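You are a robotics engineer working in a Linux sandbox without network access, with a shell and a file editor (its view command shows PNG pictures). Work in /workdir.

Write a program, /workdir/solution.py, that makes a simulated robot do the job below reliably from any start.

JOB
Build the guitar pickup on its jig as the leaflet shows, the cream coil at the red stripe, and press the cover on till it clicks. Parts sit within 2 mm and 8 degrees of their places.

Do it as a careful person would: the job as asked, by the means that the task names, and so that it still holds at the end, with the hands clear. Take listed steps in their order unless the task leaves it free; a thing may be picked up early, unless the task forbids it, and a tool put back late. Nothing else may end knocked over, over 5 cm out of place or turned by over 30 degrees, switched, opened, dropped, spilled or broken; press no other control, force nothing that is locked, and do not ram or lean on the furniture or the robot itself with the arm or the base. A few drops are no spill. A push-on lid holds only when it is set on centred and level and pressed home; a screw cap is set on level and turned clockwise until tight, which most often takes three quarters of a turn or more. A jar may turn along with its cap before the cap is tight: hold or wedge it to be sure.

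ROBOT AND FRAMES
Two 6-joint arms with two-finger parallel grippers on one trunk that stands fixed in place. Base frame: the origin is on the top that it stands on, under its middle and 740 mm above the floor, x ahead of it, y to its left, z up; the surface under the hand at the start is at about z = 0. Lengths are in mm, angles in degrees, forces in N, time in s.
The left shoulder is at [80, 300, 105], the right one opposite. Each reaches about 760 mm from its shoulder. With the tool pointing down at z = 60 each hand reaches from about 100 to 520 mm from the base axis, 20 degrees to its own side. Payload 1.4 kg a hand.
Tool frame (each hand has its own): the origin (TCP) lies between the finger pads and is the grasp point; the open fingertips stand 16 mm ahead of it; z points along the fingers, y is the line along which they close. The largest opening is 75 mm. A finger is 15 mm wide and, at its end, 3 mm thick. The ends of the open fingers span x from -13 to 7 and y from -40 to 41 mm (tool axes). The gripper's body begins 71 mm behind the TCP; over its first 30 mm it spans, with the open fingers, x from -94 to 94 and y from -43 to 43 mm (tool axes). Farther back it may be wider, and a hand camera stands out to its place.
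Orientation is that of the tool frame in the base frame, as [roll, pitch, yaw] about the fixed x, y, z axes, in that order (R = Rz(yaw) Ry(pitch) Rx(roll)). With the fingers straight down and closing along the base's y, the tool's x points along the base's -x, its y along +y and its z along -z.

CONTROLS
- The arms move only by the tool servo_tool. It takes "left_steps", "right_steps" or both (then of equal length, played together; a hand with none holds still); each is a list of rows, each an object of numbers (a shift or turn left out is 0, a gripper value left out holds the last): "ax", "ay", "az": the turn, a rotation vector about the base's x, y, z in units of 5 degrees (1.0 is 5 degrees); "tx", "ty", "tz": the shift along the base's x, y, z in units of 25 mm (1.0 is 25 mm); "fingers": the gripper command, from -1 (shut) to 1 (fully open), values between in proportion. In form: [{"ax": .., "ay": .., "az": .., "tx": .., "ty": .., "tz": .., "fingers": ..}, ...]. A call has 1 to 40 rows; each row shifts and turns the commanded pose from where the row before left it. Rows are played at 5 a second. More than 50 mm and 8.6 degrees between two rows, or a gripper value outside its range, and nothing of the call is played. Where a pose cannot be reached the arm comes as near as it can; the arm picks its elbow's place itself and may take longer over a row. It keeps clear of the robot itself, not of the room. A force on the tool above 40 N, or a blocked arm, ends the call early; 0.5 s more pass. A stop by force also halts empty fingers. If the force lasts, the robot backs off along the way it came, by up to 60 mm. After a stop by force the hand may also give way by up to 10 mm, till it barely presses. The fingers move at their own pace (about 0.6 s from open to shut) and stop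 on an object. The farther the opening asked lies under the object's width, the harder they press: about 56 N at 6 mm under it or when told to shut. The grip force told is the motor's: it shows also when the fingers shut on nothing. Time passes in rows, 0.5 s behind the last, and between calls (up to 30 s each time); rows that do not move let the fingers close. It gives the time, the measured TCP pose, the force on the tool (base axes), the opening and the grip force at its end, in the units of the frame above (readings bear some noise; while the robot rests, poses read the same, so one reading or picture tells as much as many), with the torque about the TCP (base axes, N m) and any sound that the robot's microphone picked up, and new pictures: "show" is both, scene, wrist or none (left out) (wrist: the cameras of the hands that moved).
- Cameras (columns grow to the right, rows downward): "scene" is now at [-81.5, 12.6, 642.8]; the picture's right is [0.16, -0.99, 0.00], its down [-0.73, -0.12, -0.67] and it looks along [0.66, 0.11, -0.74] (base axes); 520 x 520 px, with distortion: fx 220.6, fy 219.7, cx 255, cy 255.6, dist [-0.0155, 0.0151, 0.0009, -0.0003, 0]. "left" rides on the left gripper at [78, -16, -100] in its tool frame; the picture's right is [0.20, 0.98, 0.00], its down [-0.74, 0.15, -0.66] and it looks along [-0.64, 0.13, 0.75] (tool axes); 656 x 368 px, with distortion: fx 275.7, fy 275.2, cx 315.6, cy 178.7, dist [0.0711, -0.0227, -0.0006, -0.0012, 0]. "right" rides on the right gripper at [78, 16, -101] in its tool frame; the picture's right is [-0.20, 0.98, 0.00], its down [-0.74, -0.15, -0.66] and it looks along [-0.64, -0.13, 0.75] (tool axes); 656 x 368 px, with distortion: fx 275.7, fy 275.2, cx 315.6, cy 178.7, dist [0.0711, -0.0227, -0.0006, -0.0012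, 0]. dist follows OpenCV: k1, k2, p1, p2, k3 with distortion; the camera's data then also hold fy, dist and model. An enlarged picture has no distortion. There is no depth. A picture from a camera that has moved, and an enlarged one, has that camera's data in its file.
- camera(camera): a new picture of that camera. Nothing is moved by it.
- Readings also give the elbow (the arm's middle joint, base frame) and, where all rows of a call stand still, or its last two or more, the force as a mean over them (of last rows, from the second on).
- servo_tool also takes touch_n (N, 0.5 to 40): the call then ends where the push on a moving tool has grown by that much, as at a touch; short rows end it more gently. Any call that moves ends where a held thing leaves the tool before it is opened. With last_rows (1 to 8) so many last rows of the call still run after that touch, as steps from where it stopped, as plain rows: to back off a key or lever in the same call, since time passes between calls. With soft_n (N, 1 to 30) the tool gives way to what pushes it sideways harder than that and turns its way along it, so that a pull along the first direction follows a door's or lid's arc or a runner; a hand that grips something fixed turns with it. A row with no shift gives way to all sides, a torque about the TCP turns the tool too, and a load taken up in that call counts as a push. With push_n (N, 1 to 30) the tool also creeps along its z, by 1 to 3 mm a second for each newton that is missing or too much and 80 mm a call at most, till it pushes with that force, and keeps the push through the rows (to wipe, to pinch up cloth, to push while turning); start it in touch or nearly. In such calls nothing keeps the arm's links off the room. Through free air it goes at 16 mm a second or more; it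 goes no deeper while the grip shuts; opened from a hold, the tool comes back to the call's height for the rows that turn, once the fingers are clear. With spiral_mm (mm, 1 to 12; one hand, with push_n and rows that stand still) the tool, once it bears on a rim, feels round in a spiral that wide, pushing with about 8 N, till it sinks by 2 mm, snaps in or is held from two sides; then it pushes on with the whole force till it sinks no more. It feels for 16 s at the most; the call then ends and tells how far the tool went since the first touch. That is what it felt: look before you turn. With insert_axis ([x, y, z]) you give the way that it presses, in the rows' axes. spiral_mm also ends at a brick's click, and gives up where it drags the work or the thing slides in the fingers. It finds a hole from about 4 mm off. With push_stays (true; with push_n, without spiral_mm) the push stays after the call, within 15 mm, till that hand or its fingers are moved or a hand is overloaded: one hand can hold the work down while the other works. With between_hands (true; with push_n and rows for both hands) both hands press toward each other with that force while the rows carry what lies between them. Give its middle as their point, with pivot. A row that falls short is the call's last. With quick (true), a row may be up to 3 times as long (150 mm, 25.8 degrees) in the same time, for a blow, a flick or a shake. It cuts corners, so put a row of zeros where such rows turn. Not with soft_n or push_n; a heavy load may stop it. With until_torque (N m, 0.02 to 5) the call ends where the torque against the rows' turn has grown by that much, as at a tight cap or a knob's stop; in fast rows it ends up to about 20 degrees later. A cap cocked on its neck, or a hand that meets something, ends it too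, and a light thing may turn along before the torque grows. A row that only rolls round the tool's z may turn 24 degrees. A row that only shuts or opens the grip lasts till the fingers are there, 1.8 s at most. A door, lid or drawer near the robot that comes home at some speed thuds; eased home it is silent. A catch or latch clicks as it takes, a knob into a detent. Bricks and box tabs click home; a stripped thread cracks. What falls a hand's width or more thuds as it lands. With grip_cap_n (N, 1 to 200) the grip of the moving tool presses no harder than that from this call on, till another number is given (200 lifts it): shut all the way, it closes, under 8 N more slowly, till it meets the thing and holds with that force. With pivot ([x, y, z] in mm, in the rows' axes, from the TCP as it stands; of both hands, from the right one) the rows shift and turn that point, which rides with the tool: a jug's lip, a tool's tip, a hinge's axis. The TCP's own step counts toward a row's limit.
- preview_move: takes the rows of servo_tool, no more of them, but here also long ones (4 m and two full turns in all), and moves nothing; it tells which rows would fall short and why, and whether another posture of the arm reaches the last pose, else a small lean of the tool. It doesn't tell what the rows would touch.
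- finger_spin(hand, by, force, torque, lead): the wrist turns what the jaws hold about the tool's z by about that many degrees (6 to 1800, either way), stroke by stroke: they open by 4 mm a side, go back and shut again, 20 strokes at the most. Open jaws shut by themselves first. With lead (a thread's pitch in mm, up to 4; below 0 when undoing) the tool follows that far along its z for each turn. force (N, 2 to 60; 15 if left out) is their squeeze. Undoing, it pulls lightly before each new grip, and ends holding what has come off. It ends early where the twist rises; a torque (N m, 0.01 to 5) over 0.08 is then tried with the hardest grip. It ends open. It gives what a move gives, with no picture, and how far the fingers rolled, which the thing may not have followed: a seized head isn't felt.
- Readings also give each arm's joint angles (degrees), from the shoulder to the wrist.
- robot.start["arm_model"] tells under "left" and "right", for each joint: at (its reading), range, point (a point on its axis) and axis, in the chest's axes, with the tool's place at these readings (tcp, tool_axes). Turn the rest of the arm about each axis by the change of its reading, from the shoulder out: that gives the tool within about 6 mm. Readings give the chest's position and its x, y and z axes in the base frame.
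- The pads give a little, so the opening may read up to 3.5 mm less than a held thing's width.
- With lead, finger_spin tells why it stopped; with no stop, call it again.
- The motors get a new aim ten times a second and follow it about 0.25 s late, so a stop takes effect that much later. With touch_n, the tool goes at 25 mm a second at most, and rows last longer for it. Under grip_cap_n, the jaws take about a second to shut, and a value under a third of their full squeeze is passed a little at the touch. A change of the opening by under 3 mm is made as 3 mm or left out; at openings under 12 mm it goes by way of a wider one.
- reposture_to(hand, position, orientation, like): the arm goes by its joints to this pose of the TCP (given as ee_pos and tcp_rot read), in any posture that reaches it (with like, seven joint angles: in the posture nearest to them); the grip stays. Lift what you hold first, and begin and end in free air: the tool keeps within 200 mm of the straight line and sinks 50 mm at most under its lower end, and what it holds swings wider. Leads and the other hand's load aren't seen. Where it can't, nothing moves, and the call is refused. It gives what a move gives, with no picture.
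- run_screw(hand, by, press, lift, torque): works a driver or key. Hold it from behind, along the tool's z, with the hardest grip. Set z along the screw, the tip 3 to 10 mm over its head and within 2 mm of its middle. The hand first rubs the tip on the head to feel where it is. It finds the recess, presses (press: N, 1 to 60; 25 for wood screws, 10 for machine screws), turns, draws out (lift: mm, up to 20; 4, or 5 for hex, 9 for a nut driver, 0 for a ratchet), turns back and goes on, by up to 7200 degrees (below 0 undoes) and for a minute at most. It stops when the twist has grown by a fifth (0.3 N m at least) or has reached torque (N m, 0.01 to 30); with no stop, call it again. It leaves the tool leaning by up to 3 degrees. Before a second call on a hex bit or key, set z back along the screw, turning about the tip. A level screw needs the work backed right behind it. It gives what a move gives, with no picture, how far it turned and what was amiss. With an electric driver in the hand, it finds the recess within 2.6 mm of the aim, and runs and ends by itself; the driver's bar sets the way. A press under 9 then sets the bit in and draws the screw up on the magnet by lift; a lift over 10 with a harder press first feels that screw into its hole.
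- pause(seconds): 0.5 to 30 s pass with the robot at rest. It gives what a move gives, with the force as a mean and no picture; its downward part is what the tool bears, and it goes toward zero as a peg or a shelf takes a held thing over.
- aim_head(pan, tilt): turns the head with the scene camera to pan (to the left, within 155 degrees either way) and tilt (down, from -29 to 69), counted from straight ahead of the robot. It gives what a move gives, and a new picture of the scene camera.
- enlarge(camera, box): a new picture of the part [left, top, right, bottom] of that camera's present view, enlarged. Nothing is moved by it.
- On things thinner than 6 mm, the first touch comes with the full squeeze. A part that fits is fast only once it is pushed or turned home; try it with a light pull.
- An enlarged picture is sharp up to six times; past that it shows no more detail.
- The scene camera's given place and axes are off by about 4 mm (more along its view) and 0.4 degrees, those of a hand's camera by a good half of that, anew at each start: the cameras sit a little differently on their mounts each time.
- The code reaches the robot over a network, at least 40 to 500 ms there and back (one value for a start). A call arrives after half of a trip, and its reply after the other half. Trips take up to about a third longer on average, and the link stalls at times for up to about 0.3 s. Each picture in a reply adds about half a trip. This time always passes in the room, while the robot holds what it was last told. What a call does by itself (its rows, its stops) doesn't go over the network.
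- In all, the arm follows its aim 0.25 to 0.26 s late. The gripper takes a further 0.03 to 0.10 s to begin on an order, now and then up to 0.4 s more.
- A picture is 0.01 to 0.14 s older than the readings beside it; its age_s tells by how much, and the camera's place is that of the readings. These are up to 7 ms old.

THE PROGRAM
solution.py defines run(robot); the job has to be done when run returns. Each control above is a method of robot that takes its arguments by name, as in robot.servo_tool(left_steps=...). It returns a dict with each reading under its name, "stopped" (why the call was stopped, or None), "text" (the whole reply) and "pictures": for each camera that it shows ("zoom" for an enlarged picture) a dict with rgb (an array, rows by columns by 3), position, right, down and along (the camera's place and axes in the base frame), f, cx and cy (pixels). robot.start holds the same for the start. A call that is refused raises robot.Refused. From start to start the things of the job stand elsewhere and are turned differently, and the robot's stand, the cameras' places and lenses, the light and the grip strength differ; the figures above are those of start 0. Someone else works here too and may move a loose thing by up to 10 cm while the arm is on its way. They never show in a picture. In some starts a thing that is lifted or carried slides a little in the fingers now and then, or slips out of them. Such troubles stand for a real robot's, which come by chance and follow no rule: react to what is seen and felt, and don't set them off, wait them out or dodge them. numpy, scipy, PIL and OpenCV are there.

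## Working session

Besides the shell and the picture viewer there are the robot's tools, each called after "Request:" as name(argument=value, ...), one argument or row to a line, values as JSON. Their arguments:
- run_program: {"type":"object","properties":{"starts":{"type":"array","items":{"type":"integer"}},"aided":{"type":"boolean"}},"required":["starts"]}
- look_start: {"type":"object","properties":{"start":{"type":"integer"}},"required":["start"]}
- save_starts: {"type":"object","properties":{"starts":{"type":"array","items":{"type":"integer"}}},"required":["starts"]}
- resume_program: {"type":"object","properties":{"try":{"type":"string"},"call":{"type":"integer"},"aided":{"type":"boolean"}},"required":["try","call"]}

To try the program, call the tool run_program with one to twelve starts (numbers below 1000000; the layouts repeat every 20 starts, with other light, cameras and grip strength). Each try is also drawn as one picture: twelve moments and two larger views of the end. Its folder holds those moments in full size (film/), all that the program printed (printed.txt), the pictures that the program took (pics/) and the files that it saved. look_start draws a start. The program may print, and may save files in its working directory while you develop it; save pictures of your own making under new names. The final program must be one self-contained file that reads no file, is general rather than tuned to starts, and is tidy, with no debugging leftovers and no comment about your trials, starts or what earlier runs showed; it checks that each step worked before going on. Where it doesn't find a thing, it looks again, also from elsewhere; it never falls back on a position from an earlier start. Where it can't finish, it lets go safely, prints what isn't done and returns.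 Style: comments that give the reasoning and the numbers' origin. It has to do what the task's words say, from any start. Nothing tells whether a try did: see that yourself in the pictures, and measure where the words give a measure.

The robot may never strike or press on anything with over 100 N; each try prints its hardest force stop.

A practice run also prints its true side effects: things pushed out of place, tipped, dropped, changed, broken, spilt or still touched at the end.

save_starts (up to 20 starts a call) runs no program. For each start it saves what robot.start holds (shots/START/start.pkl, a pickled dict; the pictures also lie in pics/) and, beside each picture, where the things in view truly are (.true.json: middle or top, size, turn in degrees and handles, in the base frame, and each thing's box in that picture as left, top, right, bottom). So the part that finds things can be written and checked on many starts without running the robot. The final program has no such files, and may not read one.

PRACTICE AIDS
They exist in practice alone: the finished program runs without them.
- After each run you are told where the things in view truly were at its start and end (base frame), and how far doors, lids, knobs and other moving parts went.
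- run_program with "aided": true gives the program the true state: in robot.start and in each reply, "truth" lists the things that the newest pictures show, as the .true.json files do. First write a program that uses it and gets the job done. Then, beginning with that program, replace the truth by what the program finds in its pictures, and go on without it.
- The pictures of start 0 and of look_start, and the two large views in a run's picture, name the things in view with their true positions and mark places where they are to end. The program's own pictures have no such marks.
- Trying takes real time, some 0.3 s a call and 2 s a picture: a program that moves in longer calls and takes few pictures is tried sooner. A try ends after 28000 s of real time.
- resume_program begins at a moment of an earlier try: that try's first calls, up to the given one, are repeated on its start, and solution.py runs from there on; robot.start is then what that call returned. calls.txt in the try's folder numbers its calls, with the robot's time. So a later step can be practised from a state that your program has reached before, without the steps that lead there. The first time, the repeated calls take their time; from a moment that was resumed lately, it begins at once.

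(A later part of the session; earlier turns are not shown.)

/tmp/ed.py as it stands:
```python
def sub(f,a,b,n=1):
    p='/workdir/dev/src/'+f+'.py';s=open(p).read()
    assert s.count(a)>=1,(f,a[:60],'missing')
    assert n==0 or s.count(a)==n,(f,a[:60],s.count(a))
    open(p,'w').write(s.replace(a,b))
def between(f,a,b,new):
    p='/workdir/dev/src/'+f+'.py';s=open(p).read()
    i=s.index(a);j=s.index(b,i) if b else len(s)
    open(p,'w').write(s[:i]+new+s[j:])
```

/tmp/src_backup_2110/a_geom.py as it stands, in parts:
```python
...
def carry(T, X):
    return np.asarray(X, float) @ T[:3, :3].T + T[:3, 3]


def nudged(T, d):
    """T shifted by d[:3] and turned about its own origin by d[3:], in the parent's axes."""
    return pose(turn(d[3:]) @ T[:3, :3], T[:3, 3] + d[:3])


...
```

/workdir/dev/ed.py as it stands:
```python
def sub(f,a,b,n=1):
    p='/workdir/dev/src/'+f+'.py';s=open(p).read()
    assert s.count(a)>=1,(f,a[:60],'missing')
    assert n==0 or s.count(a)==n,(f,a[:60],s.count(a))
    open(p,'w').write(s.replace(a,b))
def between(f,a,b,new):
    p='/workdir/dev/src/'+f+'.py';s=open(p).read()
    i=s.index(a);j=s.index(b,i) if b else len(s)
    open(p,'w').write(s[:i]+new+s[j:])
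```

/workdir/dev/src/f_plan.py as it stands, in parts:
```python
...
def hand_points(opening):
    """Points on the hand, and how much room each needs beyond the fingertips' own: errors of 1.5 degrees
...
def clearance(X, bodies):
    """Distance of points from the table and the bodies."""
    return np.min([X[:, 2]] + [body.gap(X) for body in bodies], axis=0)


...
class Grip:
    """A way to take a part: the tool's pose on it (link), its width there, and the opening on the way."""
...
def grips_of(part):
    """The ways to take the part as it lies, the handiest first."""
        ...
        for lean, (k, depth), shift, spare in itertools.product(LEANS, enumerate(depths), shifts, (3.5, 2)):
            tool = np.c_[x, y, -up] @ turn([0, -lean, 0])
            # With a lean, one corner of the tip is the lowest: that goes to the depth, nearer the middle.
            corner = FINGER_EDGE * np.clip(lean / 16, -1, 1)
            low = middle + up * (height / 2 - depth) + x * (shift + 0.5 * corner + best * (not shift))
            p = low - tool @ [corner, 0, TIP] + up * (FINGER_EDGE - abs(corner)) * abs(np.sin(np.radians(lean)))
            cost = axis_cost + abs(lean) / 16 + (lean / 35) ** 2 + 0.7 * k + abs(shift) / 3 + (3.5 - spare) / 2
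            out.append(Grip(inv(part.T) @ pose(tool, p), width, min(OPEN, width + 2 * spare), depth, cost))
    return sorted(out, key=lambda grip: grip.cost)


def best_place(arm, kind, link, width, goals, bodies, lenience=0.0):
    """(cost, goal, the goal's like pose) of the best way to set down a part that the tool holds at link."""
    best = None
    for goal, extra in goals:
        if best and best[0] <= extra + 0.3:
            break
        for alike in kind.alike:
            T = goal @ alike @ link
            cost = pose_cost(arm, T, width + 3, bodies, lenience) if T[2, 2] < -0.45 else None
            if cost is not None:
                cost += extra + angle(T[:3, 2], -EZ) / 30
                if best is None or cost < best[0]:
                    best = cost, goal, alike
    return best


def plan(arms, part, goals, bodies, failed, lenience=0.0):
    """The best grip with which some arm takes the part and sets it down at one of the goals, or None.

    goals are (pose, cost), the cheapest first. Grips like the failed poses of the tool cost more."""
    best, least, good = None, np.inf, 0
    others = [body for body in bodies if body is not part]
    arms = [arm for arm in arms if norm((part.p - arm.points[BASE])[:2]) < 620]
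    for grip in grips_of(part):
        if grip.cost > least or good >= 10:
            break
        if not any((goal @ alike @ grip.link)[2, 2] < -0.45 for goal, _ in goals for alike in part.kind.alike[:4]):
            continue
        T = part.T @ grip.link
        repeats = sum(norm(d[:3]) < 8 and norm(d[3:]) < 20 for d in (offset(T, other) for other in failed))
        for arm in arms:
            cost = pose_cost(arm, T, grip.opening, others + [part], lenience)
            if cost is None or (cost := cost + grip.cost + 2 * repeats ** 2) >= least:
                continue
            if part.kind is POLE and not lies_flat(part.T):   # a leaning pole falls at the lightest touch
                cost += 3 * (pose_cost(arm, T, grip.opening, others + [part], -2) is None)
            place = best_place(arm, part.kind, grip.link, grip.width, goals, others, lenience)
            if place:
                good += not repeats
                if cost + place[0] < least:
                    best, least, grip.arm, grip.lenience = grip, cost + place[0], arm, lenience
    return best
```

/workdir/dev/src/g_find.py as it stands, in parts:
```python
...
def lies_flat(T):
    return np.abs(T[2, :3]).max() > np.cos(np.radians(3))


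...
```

```bash
cd /workdir; sed -n 260,640p dev/src/i_job.py; cat dev/src/j_run.py
```

```text
        """These joint angles, with the hand raised till its lowest point is at the travelling height."""
        for _ in range(12):
            lack = SAFE - carry(arm.chain(q)[0], X)[:, 2].min()
            if lack < 1:
                break
            q = q + min(lack, 15) * arm.rise(q)
        return q

    def travel(self, arm, goal, opening=None, then=()):
        """Goes up and over, to the travelling height above these true joint angles. Where the leaflet or the
        robot is in the way, the arm folds for the swing."""
        for other in self.arms:
            if other is not arm and not then:
                self.park(other)
        X = self.outline(arm, opening)
        a, b = self.lifted(arm, arm.q + arm.bias, X), self.lifted(arm, goal, X)

        def room(q):
            return min(clearance(carry(arm.chain(q)[0], X), self.table.walls).min(), arm.room(q))

        ways = []
        for fold in (0, 0.3, 0.6, 1):
            c, d = (q + fold * (PARKED - q) * [0, 1, 1, 1, 0, 0] for q in (a, b))
            over = [self.lifted(arm, q, X) for q in np.linspace(c, d, 9)]
            ways.append((min(room(q) for q in over), over[::2]))
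            if ways[-1][0] > min(11, room(a) - 1, room(b) - 1):
                break
        if fold: log('FOLDED', [round(way[0]) for way in ways])  #D
        arm.follow([a, *max(ways, key=lambda way: way[0])[1], b, *then], opening)

    def park(self, arm):
        """Folds the arm and swings it outward, out of the scene camera's and the other arm's way."""
        if np.abs(arm.q - PARKED).max() > 10:
            self.travel(arm, np.r_[arm.q[BASE], PARKED[1:]], then=[PARKED])

    def hover(self, place):
        """Brings the nearest hand that gets there over the place, open, for a look. Gives its arm, or None."""
        X = hand_points(OPEN)[0]
        for arm in sorted(self.arms, key=lambda arm: norm(arm.points[BASE] - place)):
            out = (place - arm.points[BASE]) * [1, 1, 0]
            for lean, back in ((0, 0), (15, 20), (-20, -15), (25, 60), (-30, -40)):
                T = pose(tool_down(np.degrees(np.arctan2(out[1], out[0])), lean),
                         place * [1, 1, 0] - back * unit(out) + (SAFE + TIP + 4) * EZ)
                q = arm.posture(T)
                if q is not None and q[ELBOW] > 14 and min(arm.room(q), clearance(carry(T, X), self.table.walls).min()) > 11:
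                    self.travel(arm, q, OPEN)
                    return arm
        return None

    def steer(self, course, hover, aim, play, slant, look):
        """Brings the course's way down true, hover mm over its goal. The readings guide the joints, but
        only a picture ends it. Gives up where a big miss does not shrink."""
        arm, blind, misses = course.arm, 1, []
        for _ in range(60):
            miss, dq = course.correction(aim, play, slant)
            height = course.height()
            placed = -1.5 < height - hover < 3.5
            if blind and (miss * play < 2.5 and placed or blind > 2):
                look()
                blind = 0
                continue
            if miss < 1 and placed:
                return True
            blind += 1
            # The elbow raises or lowers the hand by 5 mm a degree, so it needs room underneath.
            room = 6 if dq[ELBOW] or miss * play > 4 else 0
            if height < hover - 1.5 + room / 2 or miss < 1:
                course.go(hover + 0.5 + room)
                continue
            misses.append(miss * play)
            if len(misses) > 4 and min(misses[-4:]) > max(5, 0.7 * misses[-5]):
                break
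            climb = hover + 0.5 + room - height - arm.J[2] @ dq
            arm.nudge(dq + course.rise() * climb * (not -2.5 - room < climb < 1.5))
        return False

    def settle(self, course, height, within):
        """Goes to that height. The shoulder sticks and slips by 1.5 mm, so a long way is aimed short."""
        band = course.arm.band.copy()
        for _ in range(6):
            left = course.height() - height
            if abs(left) < within:
                return
            course.go(height + (1.6 - within) * (left > 4), pace=0.6)
        course.arm.band = band   # something bears, which is no friction to be learned

    def bear_down(self, course):
        """Goes down slowly, aiming 3.5 mm under the goal, till the part bears on something."""
        for k in range(4):
            before = course.height()
            course.go(-3.5, pace=0.4, learn=False)
            if course.height() < -0.3 or k and before - course.height() < 0.4:
                break

    # ------------------------------------------------------------ taking and placing

    def take(self, part, grip):
        """Closes the hand, which hovers over the part, on it."""
        arm = grip.arm
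        # A lying pole's highlight would draw a loose fit aside.
        shift = 0.35 if part.kind is POLE and abs(part.T[2, 2]) < 0.5 else 0.7
        part.cov = spread(shift, 0.5, 1.0, 0.15) if lies_flat(part.T) else spread(shift, 1.5, 1.0, 0.5)
        course, fits = Course(arm, lambda: (TIPS, part.T @ grip.link @ TIPS), 25), []

        def look(least=280):
            return self.look(arm, np.r_[part.corners(), carry(part.T @ grip.link, [TIP * EZ])], least, [part])

        def watch():
            """The part's fit stays about as good as it was, unless the part is moved or knocked over."""
            fit = look()
            if fit.count[part] > 15:
                fits.append(fit.share[part])
                if fits[-1] < (0.6 * max(fits) if max(fits) > 0.55 else 0.25 * (part.kind is not POLE)):
                    raise Trouble("the part is no longer there")

        depth = part.corners()[:, 2].max() - course.poses()[1][2, 3]
        for _ in range(3):
            if not self.steer(course, depth + 7, 0, 0.9, 2.5, watch):
                raise Trouble("the hand does not come over the part")
            self.settle(course, 0, grip.slack)
            watch()
            self.settle(course, 0, grip.slack + 0.3)
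            if course.correction(0, 2.5, 6)[0] < 1 and course.height() < grip.slack + 1:
                break
            log('AGAIN')  #D
            course.go(depth + 8)
        else:
            raise Trouble("the fingers do not come down round the part")
        arm.grip(0)
        log('  closed', arm.opening, grip.width)  #D
        # The pads give, so that the opening reads 1 to 2 mm under the width.
        if not max(1.5, grip.width - 3.5) < arm.opening < grip.width + 1.5:
            if arm.opening < 1.5:
                self.table.strike(part)
            arm.grip(grip.opening)
            raise Trouble("the fingers have not closed on the part")
        part.T = arm.T @ grip.settled(part, inv(arm.T) @ part.T)
        part.cov = spread(0.4, 1.0, 1.0, 0.2)
        part.share, part.origin = look(200).share[part], part.T
        if part.share < 0.6:   # a faint part doesn't keep the fit from drifting off the fingers' middle
            part.T = arm.T @ grip.settled(part, inv(arm.T) @ part.T)
        part.ride(arm)
        arm.held, arm.taken, arm.width = part, part.link, arm.opening
        log('  link', offset(part.link, inv(grip.link)), round(part.share, 2))  #D

    def bring(self, arm, goals, leniences):
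        """Carries the held part over the best of the goals, and gives that."""
        part = arm.held
        for lenience in leniences:
            best = best_place(arm, part.kind, inv(part.link), arm.width + 1, goals, self.table.bodies(), lenience)
            if best:
                break
        else:
            raise Trouble("there is no way to set the part down")
        if lenience: log('LENIENT', lenience)  #D
        _, goal, alike = best
        arm.taken = part.link = part.link @ inv(alike)
        self.travel(arm, arm.posture(goal @ inv(part.link)))
        return goal

    def release(self, arm):
        """Opens the fingers 2.5 mm to each side of the part and draws them up clear of it."""
        part, arm.held = arm.held, None
        part.ride(None)
        if arm.adrift:   # after a press, the hand would shoot down as it opens
            arm.resync()
        arm.grip(min(OPEN, arm.width + 6.5))
        # With one finger over the other, the part may have come to lie on the lower one.
        out = np.linalg.solve(arm.J, np.r_[-arm.T[:3, 2], 0, 0, 0])
        arm.nudge(22 * (out if abs(arm.T[2, 1]) > 0.3 else arm.rise(arm.q + arm.bias, TIPS)), pace=1.2, together=True)

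    def set_aside(self, arm):
        part = arm.held
        goal = self.bring(arm, self.table.spare_places(part) + [(part.origin, 16)], (0, 1, 3, 50))
        log('ASIDE', goal[:3, 3], goal[2, :3])  #D
        self.look(arm)
        course = Course(arm, lambda: (part.link, goal), 0 if part.kind is POLE else 15)
        self.steer(course, 12, 0, 2.0, 3.0, lambda: self.look(arm))
        self.settle(course, 0.3, 1.0)
        self.release(arm)
        part.T, part.cov, part.checked = pose(levelled(goal[:3, :3]), part.p), spread(4, 1.5, 5, 2), False
        part.T = (Relief(self.table.resting([part])).landings(part, part.p + EZ) + [part.T])[0]

    def place(self, arm, seat):
        """Sets the held part into its seat. One that comes to lie askew stays a loose part."""
        part = arm.held
        drop = self.bring(arm, seat.goals(), (0, 0.8, 1.6))[2, 3] - seat.T[2, 3]
        foot = at(z=part.shape.corners[:, 2].min())
        course = Course(arm, lambda: (part.link @ foot, seat.T @ foot), 0 if part.kind is POLE else part.kind.half[0])
        near = seat.supports()
        self.look(arm, None, 0, near)

        def look():
            return self.look(arm, np.r_[part.corners(), carry(seat.parent.part.T, rect(84, 36, 0))], 200, near)

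        arm.clicked = False
        for _ in range(3):
            if not self.steer(course, seat.hover, seat.aim, seat.play, 2.0 if part.kind is POLE else 1.3, look):
                raise Trouble("the part does not come over its place")
            if seat.colour == "cream":
                part.colour = colour_of(self.view, part, self.screens)
                if not seat.takes(part):
                    raise Trouble("this is the other coil")
            if drop:
                self.settle(course, drop, 1.3)
            else:
                self.bear_down(course)
            arm.doubt += np.eye(6) * 0.15 ** 2
            look()
            course.correction(drop, 1, 1)  #D
            if course.height() < seat.caught and (part.kind is not COVER or self.press(arm)):
                break
            log('NOT IN')  #D
            if part.kind is POLE and MOUTH + 0.7 < course.height() < MOUTH + 4:
                # Its foot lies on the coil, which tells what a picture can't: its place along the line of sight.
                ray = part.p - self.view.p
                part.T = nudged(part.T, np.r_[ray / ray[2] * (MOUTH - course.height()), 0, 0, 0])
                arm.taken = part.link
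            if arm.adrift:
                arm.resync()
            course.go(seat.hover + 1)
        else:
            raise Trouble("the part does not go in")
        if part.kind is COVER:   # the click has told that it is home
            part.T = seat.T
            self.table.accept(part, seat)
            return self.release(arm)
        self.release(arm)
        arm.grip(OPEN)   # narrow fingers can hide the part
        part.T = seat.T
        look()
        dump('placed', self, arm, part, seat)  #D
        if not self.locate(part, seat):
            raise Trouble("the part is not to be seen in its place")
        self.table.accept(part, seat)

    def press(self, arm):
        """Presses the held cover down, ever harder, till it clicks; a push fit takes 24 N at the most."""
        for force in (10, 20, 30):
            try:
                arm.adrift = True
                arm.play([arm.aim] * 8, push_n=force, push_stays=True)
            except Trouble:
                if not arm.clicked:
                    raise
            if arm.clicked:
                break
        return arm.clicked

    # ------------------------------------------------------------ the whole job

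    def source(self, seat):
        """The parts that may be for this seat. Where there are none, the scene camera searches all the table, then
        the hands' cameras do square by square, from the part's board and the jig outward; all that twice."""
        board, jig = self.table.board_of(seat.kind).p, seat.T[:3, 3]
        cells = sorted(cells_round(board, 4), key=lambda cell: min(norm(cell - board), norm(cell - jig) + 100))
        while not (parts := self.table.candidates(seat)):
            log('SEARCH', seat.searches, len(cells))  #D
            rounds, step = divmod(seat.searches, len(cells) + 1)
            seat.searches += 1
            if rounds == 2:
                raise Impasse("no %s is to be found" % seat.name)
            if step:
                self.sweep(seat.kind, cells[step - 1])
            else:
                self.table.empty = [] if rounds else self.table.empty
                self.survey(seat.kind)
        return parts

    def choose(self, seat):
        """(part, grip, whether it goes straight to the seat) for the next move; no grip asks for a closer look.

        What has fallen on the jig comes first. Where no grip serves both for taking and for placing, the
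        part is only set aside in a better pose; where none takes it, its nearest neighbour is."""
        parts = self.table.intruders()[:1] or self.source(seat)
        options = [(part, True, 0) for part in parts if seat.takes(part) and (part.kind is POLE or abs(part.T[2, 2]) > 0.7)]
        options += [(part, False, 0) for part in parts + self.table.neighbours(parts[0])]
        for part, direct, lenience in options + [(part, False, by) for by in (0.8, 1.8) for part in parts]:
            goals = seat.goals() if direct else self.table.spare_places(part)
            grip = plan(self.arms, part, goals, self.table.bodies(), self.failed, lenience)
            if grip and part.kind is POLE and not part.checked and angle((part.T @ grip.link)[:3, 2], -EZ) > 20:
                return part, None, direct   # a board's edge may hide it from a leaning hand
            if grip or not (direct or part.checked):
                return part, grip, direct
        raise Trouble("no grip takes the " + seat.name)

    def fill(self, seat):
        """One move toward filling the seat."""
        part, grip, direct = self.choose(seat)
        before = part.T
        if grip:
            arm = grip.arm
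            log('grip', nm(part), part.p, part.T[2, :3], direct, arm.hand, 'cost %.1f' % grip.cost, grip.width, grip.opening, 'tool', (part.T @ grip.link)[:3, 1:3].T.ravel())  #D
            # A leaning hand sees the part only from back along its own axis.
            T = part.T @ grip.link
            q = arm.posture(T @ at(z=-60)) if angle(T[:3, 2], -EZ) > 12 else None
            self.failed.append(T)
            self.travel(arm, arm.posture(T) if q is None or arm.room(q) < 10 else q, grip.opening)
            self.failed.pop()
        elif not (arm := self.hover(part.p)):
            return self.table.strike(part)
        if not grip: log('NO GRIP; inspecting', part.p)  #D
        if not self.confirm(arm, part) or self.table.accept(part, seat) or not grip or direct and not seat.takes(part):
            return
        T = part.T @ grip.link
        if norm(offset(part.T, before)[3:]) > 8 or pose_cost(arm, T, grip.opening, self.table.bodies(), grip.lenience + 0.4) is None:
            log('REPLAN')  #D
            return
        self.failed.append(T)
        self.take(part, grip)
        self.failed.pop()
        self.astray = seat
        if direct:
            self.place(arm, seat)
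        else:
            self.set_aside(arm)
        self.astray = None

    def recover(self):
        """After trouble: sets down what a hand still holds, maps the table anew, and looks for a lost part on the jig."""
        for arm in self.arms:
            if arm.adrift:
                arm.resync()
            if arm.held and arm.holds():
                self.set_aside(arm)
            elif arm.held:
                self.table.loose.remove(arm.held)
                arm.held, self.table.empty = None, []
        if self.stale:
            self.survey()
        if self.astray:
            self.astray.searches = 0
            self.inspect(self.astray)
            self.astray = None

    def build(self):
        for arm in self.arms:
            arm.calibrate()
        self.recover()
        while seat := next((seat for seat in self.table.seats if not seat.part), None):
            log('==', self.table.seats.index(seat), seat.name, 'try', seat.tries, 'call', self.robot.n, 't', self.robot.t, 'cpu %d' % time.process_time())  #D
            save(self, 's%d_%d.pkl' % (self.table.seats.index(seat), seat.tries), self.robot)  #D
            seat.tries += 1
            if seat.tries > 40 or max(arm.time for arm in self.arms) > PATIENCE:
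                raise Impasse("the %s does not go into its place" % seat.name)
            try:
                self.recover()
                if not seat.part:
                    self.fill(seat)
            except Trouble as trouble:
                log('TROUBLE', trouble, 'call', self.robot.n)  #D
                self.stale = True

    def finish(self):
        """Sets down what is still held and folds both arms away."""
        for arm in self.arms * 3:
            try:
                if arm.held and arm.holds():
                    self.set_aside(arm)
                arm.held = None
                self.park(arm)
            except Trouble:
                continue
def run(robot):
    robot = Counting(robot)  #D
    job = Job(robot)
    try:
        job.build()
    except Impasse as why:
        print("Stopped: %s." % why)
    job.finish()
    missing = [seat.name for seat in job.table.seats if not seat.part]
    log('END', missing, robot.t, 'cpu %d' % time.process_time(), 'MB', __import__('resource').getrusage(0).ru_maxrss // 1024)  #D
    print("Not done: " + ", ".join(missing) if missing else "The pickup is built.")
```

```bash
cd /workdir; sed -n 1,85p dev/src/c_view.py; cat dev/lib.py; cat dev/t_plan.py
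```

```text
# ---------------------------------------------------------------- pictures

class View(Body):
    """A picture without distortion. Its pose is the camera's: x right, y down, z ahead."""

    def __init__(self, picture):
        self.f, self.c = picture["f"], np.array([picture["cx"], picture["cy"]], float)
        rgb = np.ascontiguousarray(picture["rgb"], np.uint8)
        if picture.get("dist") is not None:
            K = np.array([[self.f, 0, self.c[0]], [0, picture["fy"], self.c[1]], [0, 0, 1]])
            square = K.copy()
            square[1, 1] = self.f
            maps = cv2.initUndistortRectifyMap(K, np.asarray(picture["dist"], float), None, square,
                                               rgb.shape[1::-1], cv2.CV_32FC1)
            rgb = cv2.remap(rgb, *maps, cv2.INTER_CUBIC, borderMode=cv2.BORDER_REPLICATE)
        self.rgb = rgb
        self.size = np.array(rgb.shape[1::-1])
        self.foreign = np.zeros(rgb.shape[:2], np.uint8)   # pixels known to show no part
        self.image = cv2.GaussianBlur(rgb.astype(np.float32), (0, 0), 0.7)
        axes = np.array([picture["right"], picture["down"], picture["along"]], float).T
        self.told = pose(Rotation.from_matrix(axes).as_matrix(), picture["position"])
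        super().__init__(self.told)

    def pixel(self, X):
        Y = carry(inv(self.T), X)
        return self.c + self.f * Y[..., :2] / np.maximum(Y[..., 2:], 1.0)

    def ray(self, uv):
        d = (np.asarray(uv, float) - self.c) / self.f
        return np.concatenate([d, np.ones_like(d[..., :1])], -1) @ self.T[:3, :3].T

    def on_level(self, uv, z):
        d = self.ray(uv)
        return self.T[:3, 3] + d * ((z - self.T[2, 3]) / d[..., 2])[..., None]

    def holds(self, uv, border=3):
        return np.all((uv >= border) & (uv < self.size - border), axis=-1)

    def sees(self, X, border=3):
        return self.holds(self.pixel(X), border) & ((X - self.p) @ self.T[:3, 2] > 30)

    def scale(self, X):
        """Pixels to the millimetre at that place."""
        return self.f / max(1.0, (X - self.T[:3, 3]) @ self.T[:3, 2])

    def shows(self, body):
        """Whether any of the body may lie in the picture."""
        depth = (body.p - self.p) @ self.T[:3, 2]
        r = 1.5 * body.shape.radius
        return depth > -r and (depth < r or self.holds(self.pixel(body.p), -r * self.f / (depth - r / 2)))

    def box(self, X, least):
        """A box of the picture's own shape round these points, at least that wide."""
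        uv = np.array([[0, 0], self.size]) if X is None else self.pixel(X).clip(0, self.size)
        share = min(1.0, max(least / self.size[0], *((np.ptp(uv, axis=0) + 8) / self.size)))
        corner = ((uv.min(0) + uv.max(0) - share * self.size) / 2).clip(0, (1 - share) * self.size)
        return [int(v) for v in np.r_[corner, corner + share * self.size]]

    def colours(self, uv, image=None):
        uv = np.asarray(uv, np.float32)
        flat = uv.reshape(-1, 2)
        pad = np.zeros((-len(flat) % 512, 2), np.float32)
        out = cv2.remap(self.image if image is None else image, np.r_[flat, pad].reshape(-1, 512, 2), None,
                        cv2.INTER_LINEAR, borderMode=cv2.BORDER_REPLICATE)
        return out.reshape(len(flat) + len(pad), -1)[:len(flat)].reshape(uv.shape[:-1] + (-1,))

    def cover(self, bodies, shrink=1):
        """Which pixels these bodies take up."""
        mask = np.zeros(np.round(self.size[::-1] / shrink).astype(int), np.uint8)
        for body in bodies:
            for _, _, corners in body.shape.solids:
                uv = ((self.pixel(carry(body.T, corners)) + 0.5) / shrink - 0.5).clip(-9999, 9999)
                cv2.fillConvexPoly(mask, cv2.convexHull(np.round(uv).astype(np.int32)), 1)
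        return mask

    def maps(self, shrink, blind=()):
        """Twelve maps from 0 to 1: how clearly an edge crosses each of eight directions, and the four
        colours. Where the blind bodies hide the view they tell nothing either way."""
        small = cv2.resize(self.image, None, fx=1 / shrink, fy=1 / shrink, interpolation=cv2.INTER_AREA)
        light = cv2.GaussianBlur(small, (0, 0), 1.5).mean(2) + DARK
        gx, gy = (cv2.Sobel(small, cv2.CV_32F, k, 1 - k) / 8 for k in (1, 0))
        xx, xy, yy = (cv2.GaussianBlur((a * b).mean(2), (0, 0), 0.6) / light ** 2
                      for a, b in ((gx, gx), (gx, gy), (gy, gy)))
        out = []
        for a in np.arange(8) * np.pi / 8:
import glob,os,pickle,json,time,sys
os.environ.setdefault('OMP_NUM_THREADS','1');os.environ.setdefault('OPENBLAS_NUM_THREADS','1')
_d=os.path.dirname(os.path.abspath(__file__))
for _f in sorted(glob.glob(_d+'/src/*.py')): exec(compile(open(_f).read(),_f,'exec'))
cv2.setNumThreads(1)
np.set_printoptions(precision=2,suppress=True,linewidth=170)
sys.path.insert(0,_d)
from show import tiles
def loadpic(f):
    p=json.load(open(f[:-4]+'.json'));p['rgb']=cv2.imread(f)[...,::-1];return p
def draw(view,bodies,screens=(),up=1,gamma=.75,im=None):
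    if im is None:
        im=cv2.resize(view.rgb,None,fx=up,fy=up,interpolation=cv2.INTER_CUBIC);im=(255*(im/255.)**gamma).astype(np.uint8)
    C=[(0,255,0),(255,0,255),(0,255,255),(255,255,0),(255,80,0),(80,120,255)]
    for k,b in enumerate(bodies):
        rows,uv,n=seen_edges(view,b,screens,most=3000)
        for u,v in np.round((uv+.5)*up-.5).astype(int): im[v,u]=C[k%6]; im[v,min(u+1,im.shape[1]-1)]=C[k%6]
    return im
def rd(S,h): return pose(Rotation.from_euler('xyz',S[h+'_tcp_rot'],degrees=True).as_matrix(),S[h+'_ee_pos'])
_log=[None,0]
def log(*a):
    if _log[0] is None: _log[0]=open('log.txt','w')
    print(*a,file=_log[0],flush=True)
def shares(fit): return ' '.join('%s %.2f/%d'%(nm(b),fit.share[b],n) for b,n in fit.count.items() if n>=1)
def nm(b): return [k for k,v in globals().items() if isinstance(v,Kind) and v is getattr(b,'kind',0)][0].lower() if hasattr(b,'kind') else 'finger'
def freeze(job,*rest):
    import io;f=io.BytesIO();save((job,)+rest,f,job.robot);return f.getvalue()
def snap(view,bodies,screens,state=None,fit=None):
    if not os.environ.get('NOSNAP'):
        os.makedirs('o',exist_ok=True);_log[1]+=1
        cv2.imwrite('o/%03d.jpg'%_log[1],draw(view,bodies,screens)[...,::-1],[1,92]);log('      snap',_log[1])
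        if state and (sum(fit.share[b]*n for b,n in fit.count.items())<.5*sum(fit.count.values())) and len(glob.glob('o/*.pkl'))<70: open('o/%03d.pkl'%_log[1],'wb').write(state)
def from_truth(start,jig_xy):
    L=json.load(open(glob.glob(f'/workdir/runs/00[34]_start{start}/truth.json')[0]));out=[Thing(JIG,at(*jig_xy,0,-90),steady=True),Thing(POLE_BOARD,at(jig_xy[0]+5,jig_xy[1]-205,0,-90),steady=True)]
    for t in L:
        n=t['name'];c=t['centre']
        for key,kind in (('baseplate',BASEPLATE),('magnet',MAGNET),('spacer',SPACER),('bobbin',BOBBIN),('cover',COVER),('pole',POLE),('coil parts',COIL_BOARD)):
            if key in n:
                T=at(*c,t['yaw'])
                if kind is POLE and t['tilt']>80: T=T@pose(turn([90,0,0]));T[2,3]=14.4 if c[2]>8 else 2.4
                if kind is COIL_BOARD: T[2,3]=0
                if kind is BOBBIN: T[2,3]=17.5 if c[2]>12 else 5.5
                out.append(Thing(kind,T,n.split()[0] if kind in(BOBBIN,POLE) else None,kind is COIL_BOARD))
    return out
LIMIT=2300
class Watchdog(BaseException): pass
class Counting:
    def __init__(s,r): s.t0=time.time();s.r=r;s.n=0;s.start=r.start;s.Refused=r.Refused;s.t=0
    def __getattr__(s,k):
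        def f(**a):
            if s.n>1800 or time.time()-s.t0>LIMIT: raise Watchdog('WATCHDOG %d calls %d s'%(s.n,time.time()-s.t0))
            s.n+=1;r=getattr(s.r,k)(**a);s.t=r.get('t',s.t);s.last=r;return r
        return f
def _named():
    d={k:v for k,v in globals().items() if isinstance(v,(Kind,))}
    d.update({k+'.shape':v.shape for k,v in list(d.items())});d.update({'F%d'%k:f for k,f in enumerate(FINGERS)});d['PALM']=PALM;return d
def save(obj,f,robot):
    ids={id(v):k for k,v in _named().items()};ids[id(robot) if robot is not None else 0]="robot"
    P=pickle.Pickler(open(f,'wb') if isinstance(f,str) else f);P.persistent_id=lambda o:ids.get(id(o));P.dump(obj)
def load(f,robot=None):
    d=_named();d['robot']=robot
    U=pickle.Unpickler(open(f,'rb'));U.persistent_load=lambda k:d[k];return U.load()

def _vget(s): return {k:v for k,v in s.__dict__.items() if k not in('image','maps')}
def _vset(s,d): s.__dict__.update(d);s.image=cv2.GaussianBlur(s.rgb.astype(np.float32),(0,0),.7)
View.__getstate__=_vget;View.__setstate__=_vset
def survey_data(s):
    d=pickle.load(open(glob.glob(f'/workdir/runs/02[34]_start{s}/survey.pkl')[0],'rb'))
    return View(d['scene']),[View(p) for p in d['tiles']],d['truth']
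def dump(name,job,*rest):
    if not os.environ.get('NOSNAP'):
        os.makedirs('o',exist_ok=True);open('o/%03d_%s.pkl'%(_log[1],name),'wb').write(freeze(job,*rest))
Relief.__getstate__=lambda s:{'z':__import__('zlib').compress(s.heights.tobytes(),1),'shape':s.heights.shape}
def _rset(s,d): s.heights=d['heights'] if 'heights' in d else np.frombuffer(__import__('zlib').decompress(d['z']),np.float32).reshape(d['shape']).copy()
Relief.__setstate__=_rset
def note_band(arm,q,dq,brief,lead,learn):
    with open('bands.txt','a') as f: f.write(json.dumps([arm.hand,bool(learn),arm.held is not None]+[np.round(x,3).tolist() for x in(q,dq,brief*1.,lead,arm.q-q,arm.T[:3,3])])+'\n')
def _aset(s,d):
    s.__dict__.update(d)
    if 'palm' in d: s.blind=d['fingers']+[d['palm']]
Arm.__setstate__=_aset
import sys; sys.path.insert(0,'/workdir/dev')
import os; os.environ['NOSNAP']='1'
from lib import *
import lib; lib.log=lambda *a:0
for f in sys.argv[1:]:
    job=load(f);k=int(os.path.basename(f)[1:].split('_')[0]);seat=job.table.seats[k];t=time.time()
    part,grip,direct=job.choose(seat)
    if not grip: print(f,'no grip');continue
    T=part.T@grip.link;arm=grip.arm
    goals=seat.goals() if direct else job.table.spare_places(part)
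    c,goal,alike=best_place(arm,part.kind,grip.link,grip.width,goals,[b for b in job.table.bodies() if b is not part],grip.lenience)
    G=goal@alike@grip.link
    print(f[5:],nm(part),part.p,part.T[2,:3],direct,arm.hand,'cost %.1f w %.0f len %.1f'%(grip.cost,grip.width,grip.lenience),'tool y,z',T[:3,1],T[:3,2],'tipz %.1f'%carry(T,[TIP*EZ])[0,2],'| goal',goal[:3,3],goal[2,:3],'z',G[:3,2],'%.1f'%c,'%.1fs'%(time.time()-t))
```

```bash
cd /workdir; cp -r dev/src /tmp/src_backup_2155; python3 - <<'E'
import sys; sys.path.insert(0,'/workdir/dev')
from ed import *
sub('f_plan','''    return sorted(out, key=lambda grip: grip.cost)


def best_place''','''    return sorted(out, key=lambda grip: grip.cost)


def rakes_of(part):
    """Grips that stand off the part's middle or askew to it, for places that a hand can't be centred on:
    one finger sweeps the part to the other."""
    out = []
    for grip, aside, twist in itertools.product(grips_of(part), (0, 14, -14, 28, -28), (0, 20, -20)):
        tips = part.T @ grip.link @ TIPS
        opening = grip.opening + 2 * abs(aside) + 0.68 * part.shape.radius * bool(twist)   # 2 sin 20 degrees
        if (aside or twist) and opening <= OPEN and grip.opening > grip.width + 5 and tips[2, 2] < -0.95:
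            link = inv(part.T) @ nudged(tips, np.r_[aside * tips[:3, 1], twist * EZ]) @ inv(TIPS)
            out.append(Grip(link, grip.width, opening, 0, grip.cost + 6 + abs(aside) / 14 + abs(twist) / 15))
    return out


def sweeps_clear(part, grip, bodies):
    """Whether the closing fingers, and the part that they push before them, meet nothing."""
    T, skin = part.T @ grip.link, part.skin() + 0.5 * EZ
    way = ((T[:3, 3] - part.p) @ T[:3, 1]) * T[:3, 1]
    X = [skin + k * way for k in (0.3, 0.6, 1)]
    X += [carry(T, hand_points(opening)[0]) for opening in np.arange(grip.width, grip.opening, 6)]
    return clearance(np.vstack(X), bodies).min() > -1


def best_place''')
sub('f_plan','''    goals are (pose, cost), the cheapest first. Grips like the failed poses of the tool cost more."""''',
'''    goals are (pose, cost), the cheapest first. Grips like the failed poses of the tool cost more.
    With lenience, the hand may come so many mm closer to things than is safe, and may rake."""''')
sub('f_plan','''    for grip in grips_of(part):
        if grip.cost > least''','''    rakes = rakes_of(part) if lenience else []
    for grip in sorted(grips_of(part) + rakes, key=lambda grip: grip.cost):
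        if grip.cost > least''')
sub('f_plan','''            if part.kind is POLE and not lies_flat(part.T):   # a leaning''','''            if grip in rakes and not sweeps_clear(part, grip, others):
                continue
            if part.kind is POLE and not lies_flat(part.T):   # a leaning''')
E
time python3 dev/t_plan.py runs/032_start17/s17_1.pkl
```

```text
032_start17/s17_1.pkl pole [ 166.7  -369.21    2.39] [-0.  1.  0.] False right cost 9.3 w 5 len 0.8 tool y,z [-0.35  0.94 -0.  ] [ 0.  0. -1.] tipz 0.6 | goal [180.   -70.     2.68] [0. 1. 0.] z [-0.  0. -1.] 0.1 2.2s
real	0m3.178s
user	0m2.822s
sys	0m0.184s
```

Request:
run_program(
  starts=[17,3,2,0,4,6],
)

```text
start 17: the program ran to its end; ended at 1132 s after 826 calls; force stops 0; side effects: none; picture: runs/033_start17/film.png
truly, at the start (base frame, mm): pickup baseplate middle [300.0, 175.0, 29.0], turned -90.0 degrees; bar magnet middle [300.0, 90.0, 23.0], turned -90.0 degrees; maple spacer middle [250.0, 90.0, 23.0], turned -90.0 degrees; maple spacer middle [205.0, 90.0, 23.0], turned -90.0 degrees; cream coil bobbin middle [229.0, 177.0, 18.0], turned -21.0 degrees; black coil bobbin middle [150.0, 180.0, 9.0], turned -83.0 degrees; silver pole piece middle [343.0, -334.0, 9.0], turned 114.0 degrees; silver pole piece middle [341.0, -376.0, 9.0], turned -168.0 degrees; gold pole piece middle [344.0, -304.0, 9.0], turned 70.0 degrees; gold pole piece middle [350.0, -235.0, 9.0], turned 22.0 degrees; open pickup cover middle [303.0, -275.0, 22.0], turned -90.0 degrees; red harness lead middle [399.0, 280.0, 2.0]; red harness lead middle [399.0, 350.0, 2.0]; red mini plug middle [324.0, 298.0, 5.0], turned 90.0 degrees; red mini plug middle [324.0, 262.0, 5.0],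 turned 90.0 degrees; red mini plug middle [324.0, 332.0, 5.0], turned 90.0 degrees
truly, at the end (base frame, mm): pickup baseplate middle [250.0, -70.0, 33.0], turned -90.0 degrees; cream coil bobbin middle [241.0, -71.0, 45.0], turned 90.0 degrees; black coil bobbin middle [259.0, -71.0, 45.0], turned -90.0 degrees; silver pole piece middle [241.0, -96.0, 42.0], turned 42.0 degrees; silver pole piece middle [241.0, -76.0, 42.0], turned -133.0 degrees; silver pole piece middle [241.0, -56.0, 42.0], turned 107.0 degrees; silver pole piece middle [241.0, -86.0, 42.0], turned -85.0 degrees; silver pole piece middle [241.0, -66.0, 42.0], turned 106.0 degrees; silver pole piece middle [241.0, -46.0, 42.0], turned -20.0 degrees; gold pole piece middle [259.0, -46.0, 42.0], turned 103.0 degrees; gold pole piece middle [259.0, -96.0, 42.0], turned 158.0 degrees; gold pole piece middle [259.0, -85.0, 42.0], turned -30.0 degrees; gold pole piece middle [259.0, -65.0, 42.0], turned -45.0 degrees; gold pole piece middle [259.0, -76.0, 42.0], turned 50.0 degrees; gold pole piece middle [259.0, -56.0, 42.0], turned -71.0 degrees; open pickup cover middle [250.0, -70.0, 42.0], turned -90.0 degrees
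The pickup is built.

start 3: the program ran to its end; ended at 1047 s after 662 calls; force stops 0; side effects: none; picture: runs/033_start3/film.png
truly, at the start (base frame, mm): pickup baseplate middle [350.0, 175.0, 29.0], turned -90.0 degrees; bar magnet middle [350.0, 90.0, 23.0], turned -90.0 degrees; maple spacer middle [300.0, 90.0, 23.0], turned -90.0 degrees; maple spacer middle [255.0, 90.0, 23.0], turned -90.0 degrees; cream coil bobbin middle [388.0, 22.0, 6.0], turned 17.0 degrees; black coil bobbin middle [196.0, 125.0, 9.0], turned 87.0 degrees; silver pole piece middle [381.0, -259.0, 21.0], turned 45.0 degrees; silver pole piece middle [357.0, -183.0, 21.0], turned -71.0 degrees; gold pole piece middle [394.0, -236.0, 9.0], turned -152.0 degrees; gold pole piece middle [347.0, -265.0, 21.0], turned -52.0 degrees; open pickup cover middle [363.0, -340.0, 22.0], turned 25.0 degrees; red mini plug middle [374.0, 298.0, 5.0], turned 90.0 degrees; red mini plug middle [374.0, 262.0, 5.0], turned 90.0 degrees; red mini plug middle [374.0, 332.0, 5.0], turned 90.0 degrees; red harness lead middle [449.0, 280.0, 2.0]; red mini plug middle [374.0, 368.0, 5.0], turned 90.0 degrees
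truly, at the end (base frame, mm): pickup baseplate middle [300.0, -70.0, 33.0], turned -90.0 degrees; cream coil bobbin middle [291.0, -71.0, 45.0], turned -90.0 degrees; black coil bobbin middle [309.0, -71.0, 45.0], turned 90.0 degrees; silver pole piece middle [291.0, -96.0, 42.0], turned 75.0 degrees; silver pole piece middle [291.0, -76.0, 42.0], turned -39.0 degrees; silver pole piece middle [291.0, -55.0, 42.0], turned -148.0 degrees; silver pole piece middle [291.0, -45.0, 42.0], turned 117.0 degrees; silver pole piece middle [291.0, -86.0, 42.0], turned 119.0 degrees; silver pole piece middle [291.0, -65.0, 42.0], turned -60.0 degrees; gold pole piece middle [309.0, -86.0, 42.0], turned 174.0 degrees; gold pole piece middle [309.0, -45.0, 42.0], turned 172.0 degrees; gold pole piece middle [309.0, -76.0, 42.0], turned -120.0 degrees; gold pole piece middle [309.0, -65.0, 42.0], turned -2.0 degrees; gold pole piece middle [309.0, -96.0, 42.0], turned 151.0 degrees; gold pole piece middle [309.0, -55.0, 42.0], turned -103.0 degrees; open pickup cover middle [300.0, -70.0, 42.0], turned 90.0 degrees
The pickup is built.

start 2: the program ran to its end; ended at 2145 s after 1152 calls; force stops 0; side effects: hw red was pushed out of place; hw blue was pushed out of place; picture: runs/033_start2/film.png
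truly, at the start (base frame, mm): pickup baseplate middle [304.0, 320.0, 29.0], turned -93.0 degrees; bar magnet middle [299.0, 235.0, 23.0], turned -93.0 degrees; maple spacer middle [249.0, 238.0, 23.0], turned -93.0 degrees; maple spacer middle [204.0, 241.0, 23.0], turned -93.0 degrees; cream coil bobbin middle [234.0, 338.0, 18.0], turned -55.0 degrees; black coil bobbin middle [154.0, 326.0, 9.0], turned -97.0 degrees; open pickup cover middle [354.0, -143.0, 19.0], turned 148.0 degrees; blue harness lead middle [399.0, -270.0, 2.0]; blue harness lead middle [399.0, -340.0, 2.0]; blue mini plug middle [324.0, -288.0, 5.0], turned 90.0 degrees; blue mini plug middle [324.0, -322.0, 5.0], turned 90.0 degrees; blue mini plug middle [324.0, -252.0, 5.0], turned 90.0 degrees; blue mini plug middle [324.0, -358.0, 5.0], turned 90.0 degrees; blue harness lead middle [399.0, -410.0, 2.0]; blue mini plug middle [324.0, -392.0, 5.0], turned 90.0 degrees; coil parts board middle [257.0, 283.0, 14.0], turned -93.0 degrees
truly, at the end (base frame, mm): pickup baseplate middle [251.0, 79.0, 33.0], turned 89.0 degrees; maple spacer middle [265.0, 79.0, 36.0], turned -91.0 degrees; cream coil bobbin middle [242.0, 79.0, 45.0], turned -91.0 degrees; black coil bobbin middle [317.0, 43.0, 6.0], turned -144.0 degrees; open pickup cover middle [354.0, -143.0, 19.0], turned 148.0 degrees; yellow scrap tray middle [215.0, -432.0, 13.0], turned -90.0 degrees; blue mini plug middle [324.0, -428.0, 5.0], turned 90.0 degrees; blue mini plug middle [324.0, -392.0, 5.0], turned 90.0 degrees; red mini plug middle [318.0, 524.0, 5.0], turned 132.0 degrees; red mini plug middle [321.0, 559.0, 5.0], turned 124.0 degrees; red mini plug middle [328.0, 498.0, 5.0], turned 134.0 degrees; red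 mini plug middle [321.0, 592.0, 5.0], turned 116.0 degrees; red mini plug middle [344.0, 467.0, 5.0], turned 135.0 degrees; coil parts board middle [231.0, 301.0, 14.0], turned -106.0 degrees; red mini plug middle [362.0, 468.0, 5.0], turned 133.0 degrees; blue harness lead middle [399.0, -410.0, 2.0]

start 0: the program ran to its end; ended at 913 s after 625 calls; force stops 0; side effects: none; picture: runs/033_start0/film.png
truly, at the start (base frame, mm): pickup baseplate middle [350.0, 325.0, 29.0], turned -90.0 degrees; bar magnet middle [350.0, 240.0, 23.0], turned -90.0 degrees; maple spacer middle [300.0, 240.0, 23.0], turned -90.0 degrees; maple spacer middle [255.0, 240.0, 23.0], turned -90.0 degrees; cream coil bobbin middle [230.0, 359.0, 18.0], turned -18.0 degrees; black coil bobbin middle [400.0, 349.0, 6.0], turned -90.0 degrees; gold pole piece middle [397.0, -208.0, 9.0], turned -20.0 degrees; open pickup cover middle [374.0, -106.0, 22.0], turned -91.0 degrees; blue mini plug middle [374.0, -288.0, 5.0], turned 90.0 degrees; blue mini plug middle [374.0, -322.0, 5.0], turned 90.0 degrees; blue mini plug middle [374.0, -252.0, 5.0], turned 90.0 degrees; blue harness lead middle [449.0, -270.0, 2.0]; blue mini plug middle [374.0, -358.0, 5.0], turned 90.0 degrees; blue harness lead middle [449.0, -340.0, 2.0]; coil parts board middle [305.0, 285.0, 14.0], turned -90.0 degrees; blue mini plug middle [374.0, -392.0, 5.0], turned 90.0 degrees
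truly, at the end (base frame, mm): pickup baseplate middle [300.0, 80.0, 33.0], turned 90.0 degrees; bar magnet middle [300.0, 81.0, 36.0], turned -90.0 degrees; cream coil bobbin middle [291.0, 80.0, 45.0], turned -90.0 degrees; black coil bobbin middle [309.0, 80.0, 45.0], turned -90.0 degrees; silver pole piece middle [291.0, 105.0, 42.0], turned 5.0 degrees; silver pole piece middle [291.0, 85.0, 42.0], turned 79.0 degrees; silver pole piece middle [291.0, 95.0, 42.0], turned 86.0 degrees; silver pole piece middle [291.0, 55.0, 42.0], turned 47.0 degrees; silver pole piece middle [291.0, 75.0, 42.0], turned -17.0 degrees; silver pole piece middle [291.0, 65.0, 42.0], turned 15.0 degrees; gold pole piece middle [309.0, 105.0, 42.0], turned 58.0 degrees; gold pole piece middle [309.0, 85.0, 42.0], turned 3.0 degrees; gold pole piece middle [309.0, 65.0, 42.0], turned 91.0 degrees; gold pole piece middle [309.0, 75.0, 42.0], turned -135.0 degrees; gold pole piece middle [309.0, 95.0, 42.0], turned 97.0 degrees; gold pole piece middle [309.0, 55.0, 42.0], turned 109.0 degrees
The pickup is built.

start 4: the program ran to its end; ended at 1394 s after 745 calls; force stops 0; side effects: none; picture: runs/033_start4/film.png
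truly, at the start (base frame, mm): pickup baseplate middle [348.0, 284.0, 29.0], turned -86.0 degrees; bar magnet middle [354.0, 200.0, 23.0], turned -86.0 degrees; maple spacer middle [304.0, 196.0, 23.0], turned -86.0 degrees; maple spacer middle [260.0, 193.0, 23.0], turned -86.0 degrees; cream coil bobbin middle [276.0, 127.0, 6.0], turned -162.0 degrees; black coil bobbin middle [268.0, 311.0, 18.0], turned -11.0 degrees; gold pole piece middle [391.0, -72.0, 9.0], turned -12.0 degrees; gold pole piece middle [386.0, -160.0, 21.0], turned 60.0 degrees; gold pole piece middle [387.0, -129.0, 21.0], turned 100.0 degrees; open pickup cover middle [387.0, -230.0, 22.0], turned -147.0 degrees; blue mini plug middle [374.0, -302.0, 5.0], turned 90.0 degrees; blue mini plug middle [374.0, -338.0, 5.0], turned 90.0 degrees; red mini plug middle [374.0, 362.0, 5.0], turned 90.0 degrees; blue harness lead middle [449.0, -320.0, 2.0]; blue mini plug middle [374.0, -372.0, 5.0], turned 90.0 degrees; coil parts board middle [306.0, 241.0, 14.0], turned -86.0 degrees
truly, at the end (base frame, mm): pickup baseplate middle [300.0, 30.0, 33.0], turned -90.0 degrees; bar magnet middle [301.0, 30.0, 36.0], turned -90.0 degrees; maple spacer middle [286.0, 30.0, 36.0], turned -90.0 degrees; maple spacer middle [315.0, 30.0, 36.0], turned -90.0 degrees; cream coil bobbin middle [291.0, 30.0, 45.0], turned -90.0 degrees; black coil bobbin middle [309.0, 31.0, 45.0], turned -90.0 degrees; silver pole piece middle [291.0, 15.0, 42.0], turned 53.0 degrees; silver pole piece middle [291.0, 55.0, 42.0], turned -108.0 degrees; silver pole piece middle [360.0, -70.0, 2.0], turned 179.0 degrees; silver pole piece middle [291.0, 45.0, 42.0], turned -175.0 degrees; silver pole piece middle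 [291.0, 35.0, 42.0], turned -51.0 degrees; silver pole piece middle [291.0, 25.0, 42.0], turned -151.0 degrees; gold pole piece middle [391.0, -72.0, 9.0], turned -12.0 degrees; gold pole piece middle [386.0, -160.0, 21.0], turned 60.0 degrees; gold pole piece middle [387.0, -129.0, 21.0], turned 100.0 degrees; open pickup cover middle [387.0, -230.0, 22.0], turned -147.0 degrees
Stopped: the silver pole does not go into its place.
Not done: silver pole, gold pole, gold pole, gold pole, gold pole, gold pole, gold pole, cover

start 6: the program ran to its end; ended at 1062 s after 697 calls; force stops 0; side effects: none; picture: runs/033_start6/film.png
truly, at the start (base frame, mm): pickup baseplate middle [350.0, 125.0, 29.0], turned -90.0 degrees; bar magnet middle [350.0, 40.0, 23.0], turned -90.0 degrees; maple spacer middle [300.0, 40.0, 23.0], turned -90.0 degrees; maple spacer middle [255.0, 40.0, 23.0], turned -90.0 degrees; cream coil bobbin middle [204.0, 115.0, 6.0], turned -72.0 degrees; black coil bobbin middle [297.0, 125.0, 18.0], turned -90.0 degrees; silver pole piece middle [397.0, -365.0, 9.0], turned 5.0 degrees; silver pole piece middle [394.0, -233.0, 9.0], turned -163.0 degrees; silver pole piece middle [378.0, -264.0, 21.0], turned -61.0 degrees; silver pole piece middle [364.0, -220.0, 2.0], turned 0.0 degrees; gold pole piece middle [322.0, -424.0, 9.0], turned 62.0 degrees; gold pole piece middle [345.0, -381.0, 21.0], turned -141.0 degrees; open pickup cover middle [334.0, -314.0, 22.0], turned 76.0 degrees; red mini plug middle [374.0, 282.0, 5.0], turned 90.0 degrees; red mini plug middle [374.0, 318.0, 5.0], turned 90.0 degrees; red mini plug middle [374.0, 248.0, 5.0], turned 90.0 degrees
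truly, at the end (base frame, mm): pickup baseplate middle [300.0, -120.0, 33.0], turned -90.0 degrees; bar magnet middle [300.0, -120.0, 36.0], turned -90.0 degrees; cream coil bobbin middle [291.0, -120.0, 45.0], turned 89.0 degrees; black coil bobbin middle [309.0, -120.0, 45.0], turned -90.0 degrees; silver pole piece middle [291.0, -95.0, 42.0], turned -60.0 degrees; silver pole piece middle [290.0, -125.0, 42.0], turned 42.0 degrees; silver pole piece middle [291.0, -115.0, 42.0], turned -57.0 degrees; silver pole piece middle [291.0, -135.0, 42.0], turned -31.0 degrees; silver pole piece middle [291.0, -105.0, 42.0], turned -180.0 degrees; silver pole piece middle [290.0, -145.0, 42.0], turned 59.0 degrees; gold pole piece middle [309.0, -115.0, 42.0], turned 150.0 degrees; gold pole piece middle [309.0, -95.0, 42.0], turned 122.0 degrees; gold pole piece middle [309.0, -125.0, 42.0], turned -95.0 degrees; gold pole piece middle [309.0, -135.0, 42.0], turned 116.0 degrees; gold pole piece middle [309.0, -145.0, 42.0], turned 77.0 degrees; gold pole piece middle [309.0, -105.0, 42.0], turned -75.0 degrees
Stopped: the gold pole does not go into its place.
Not done: gold pole, cover
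```

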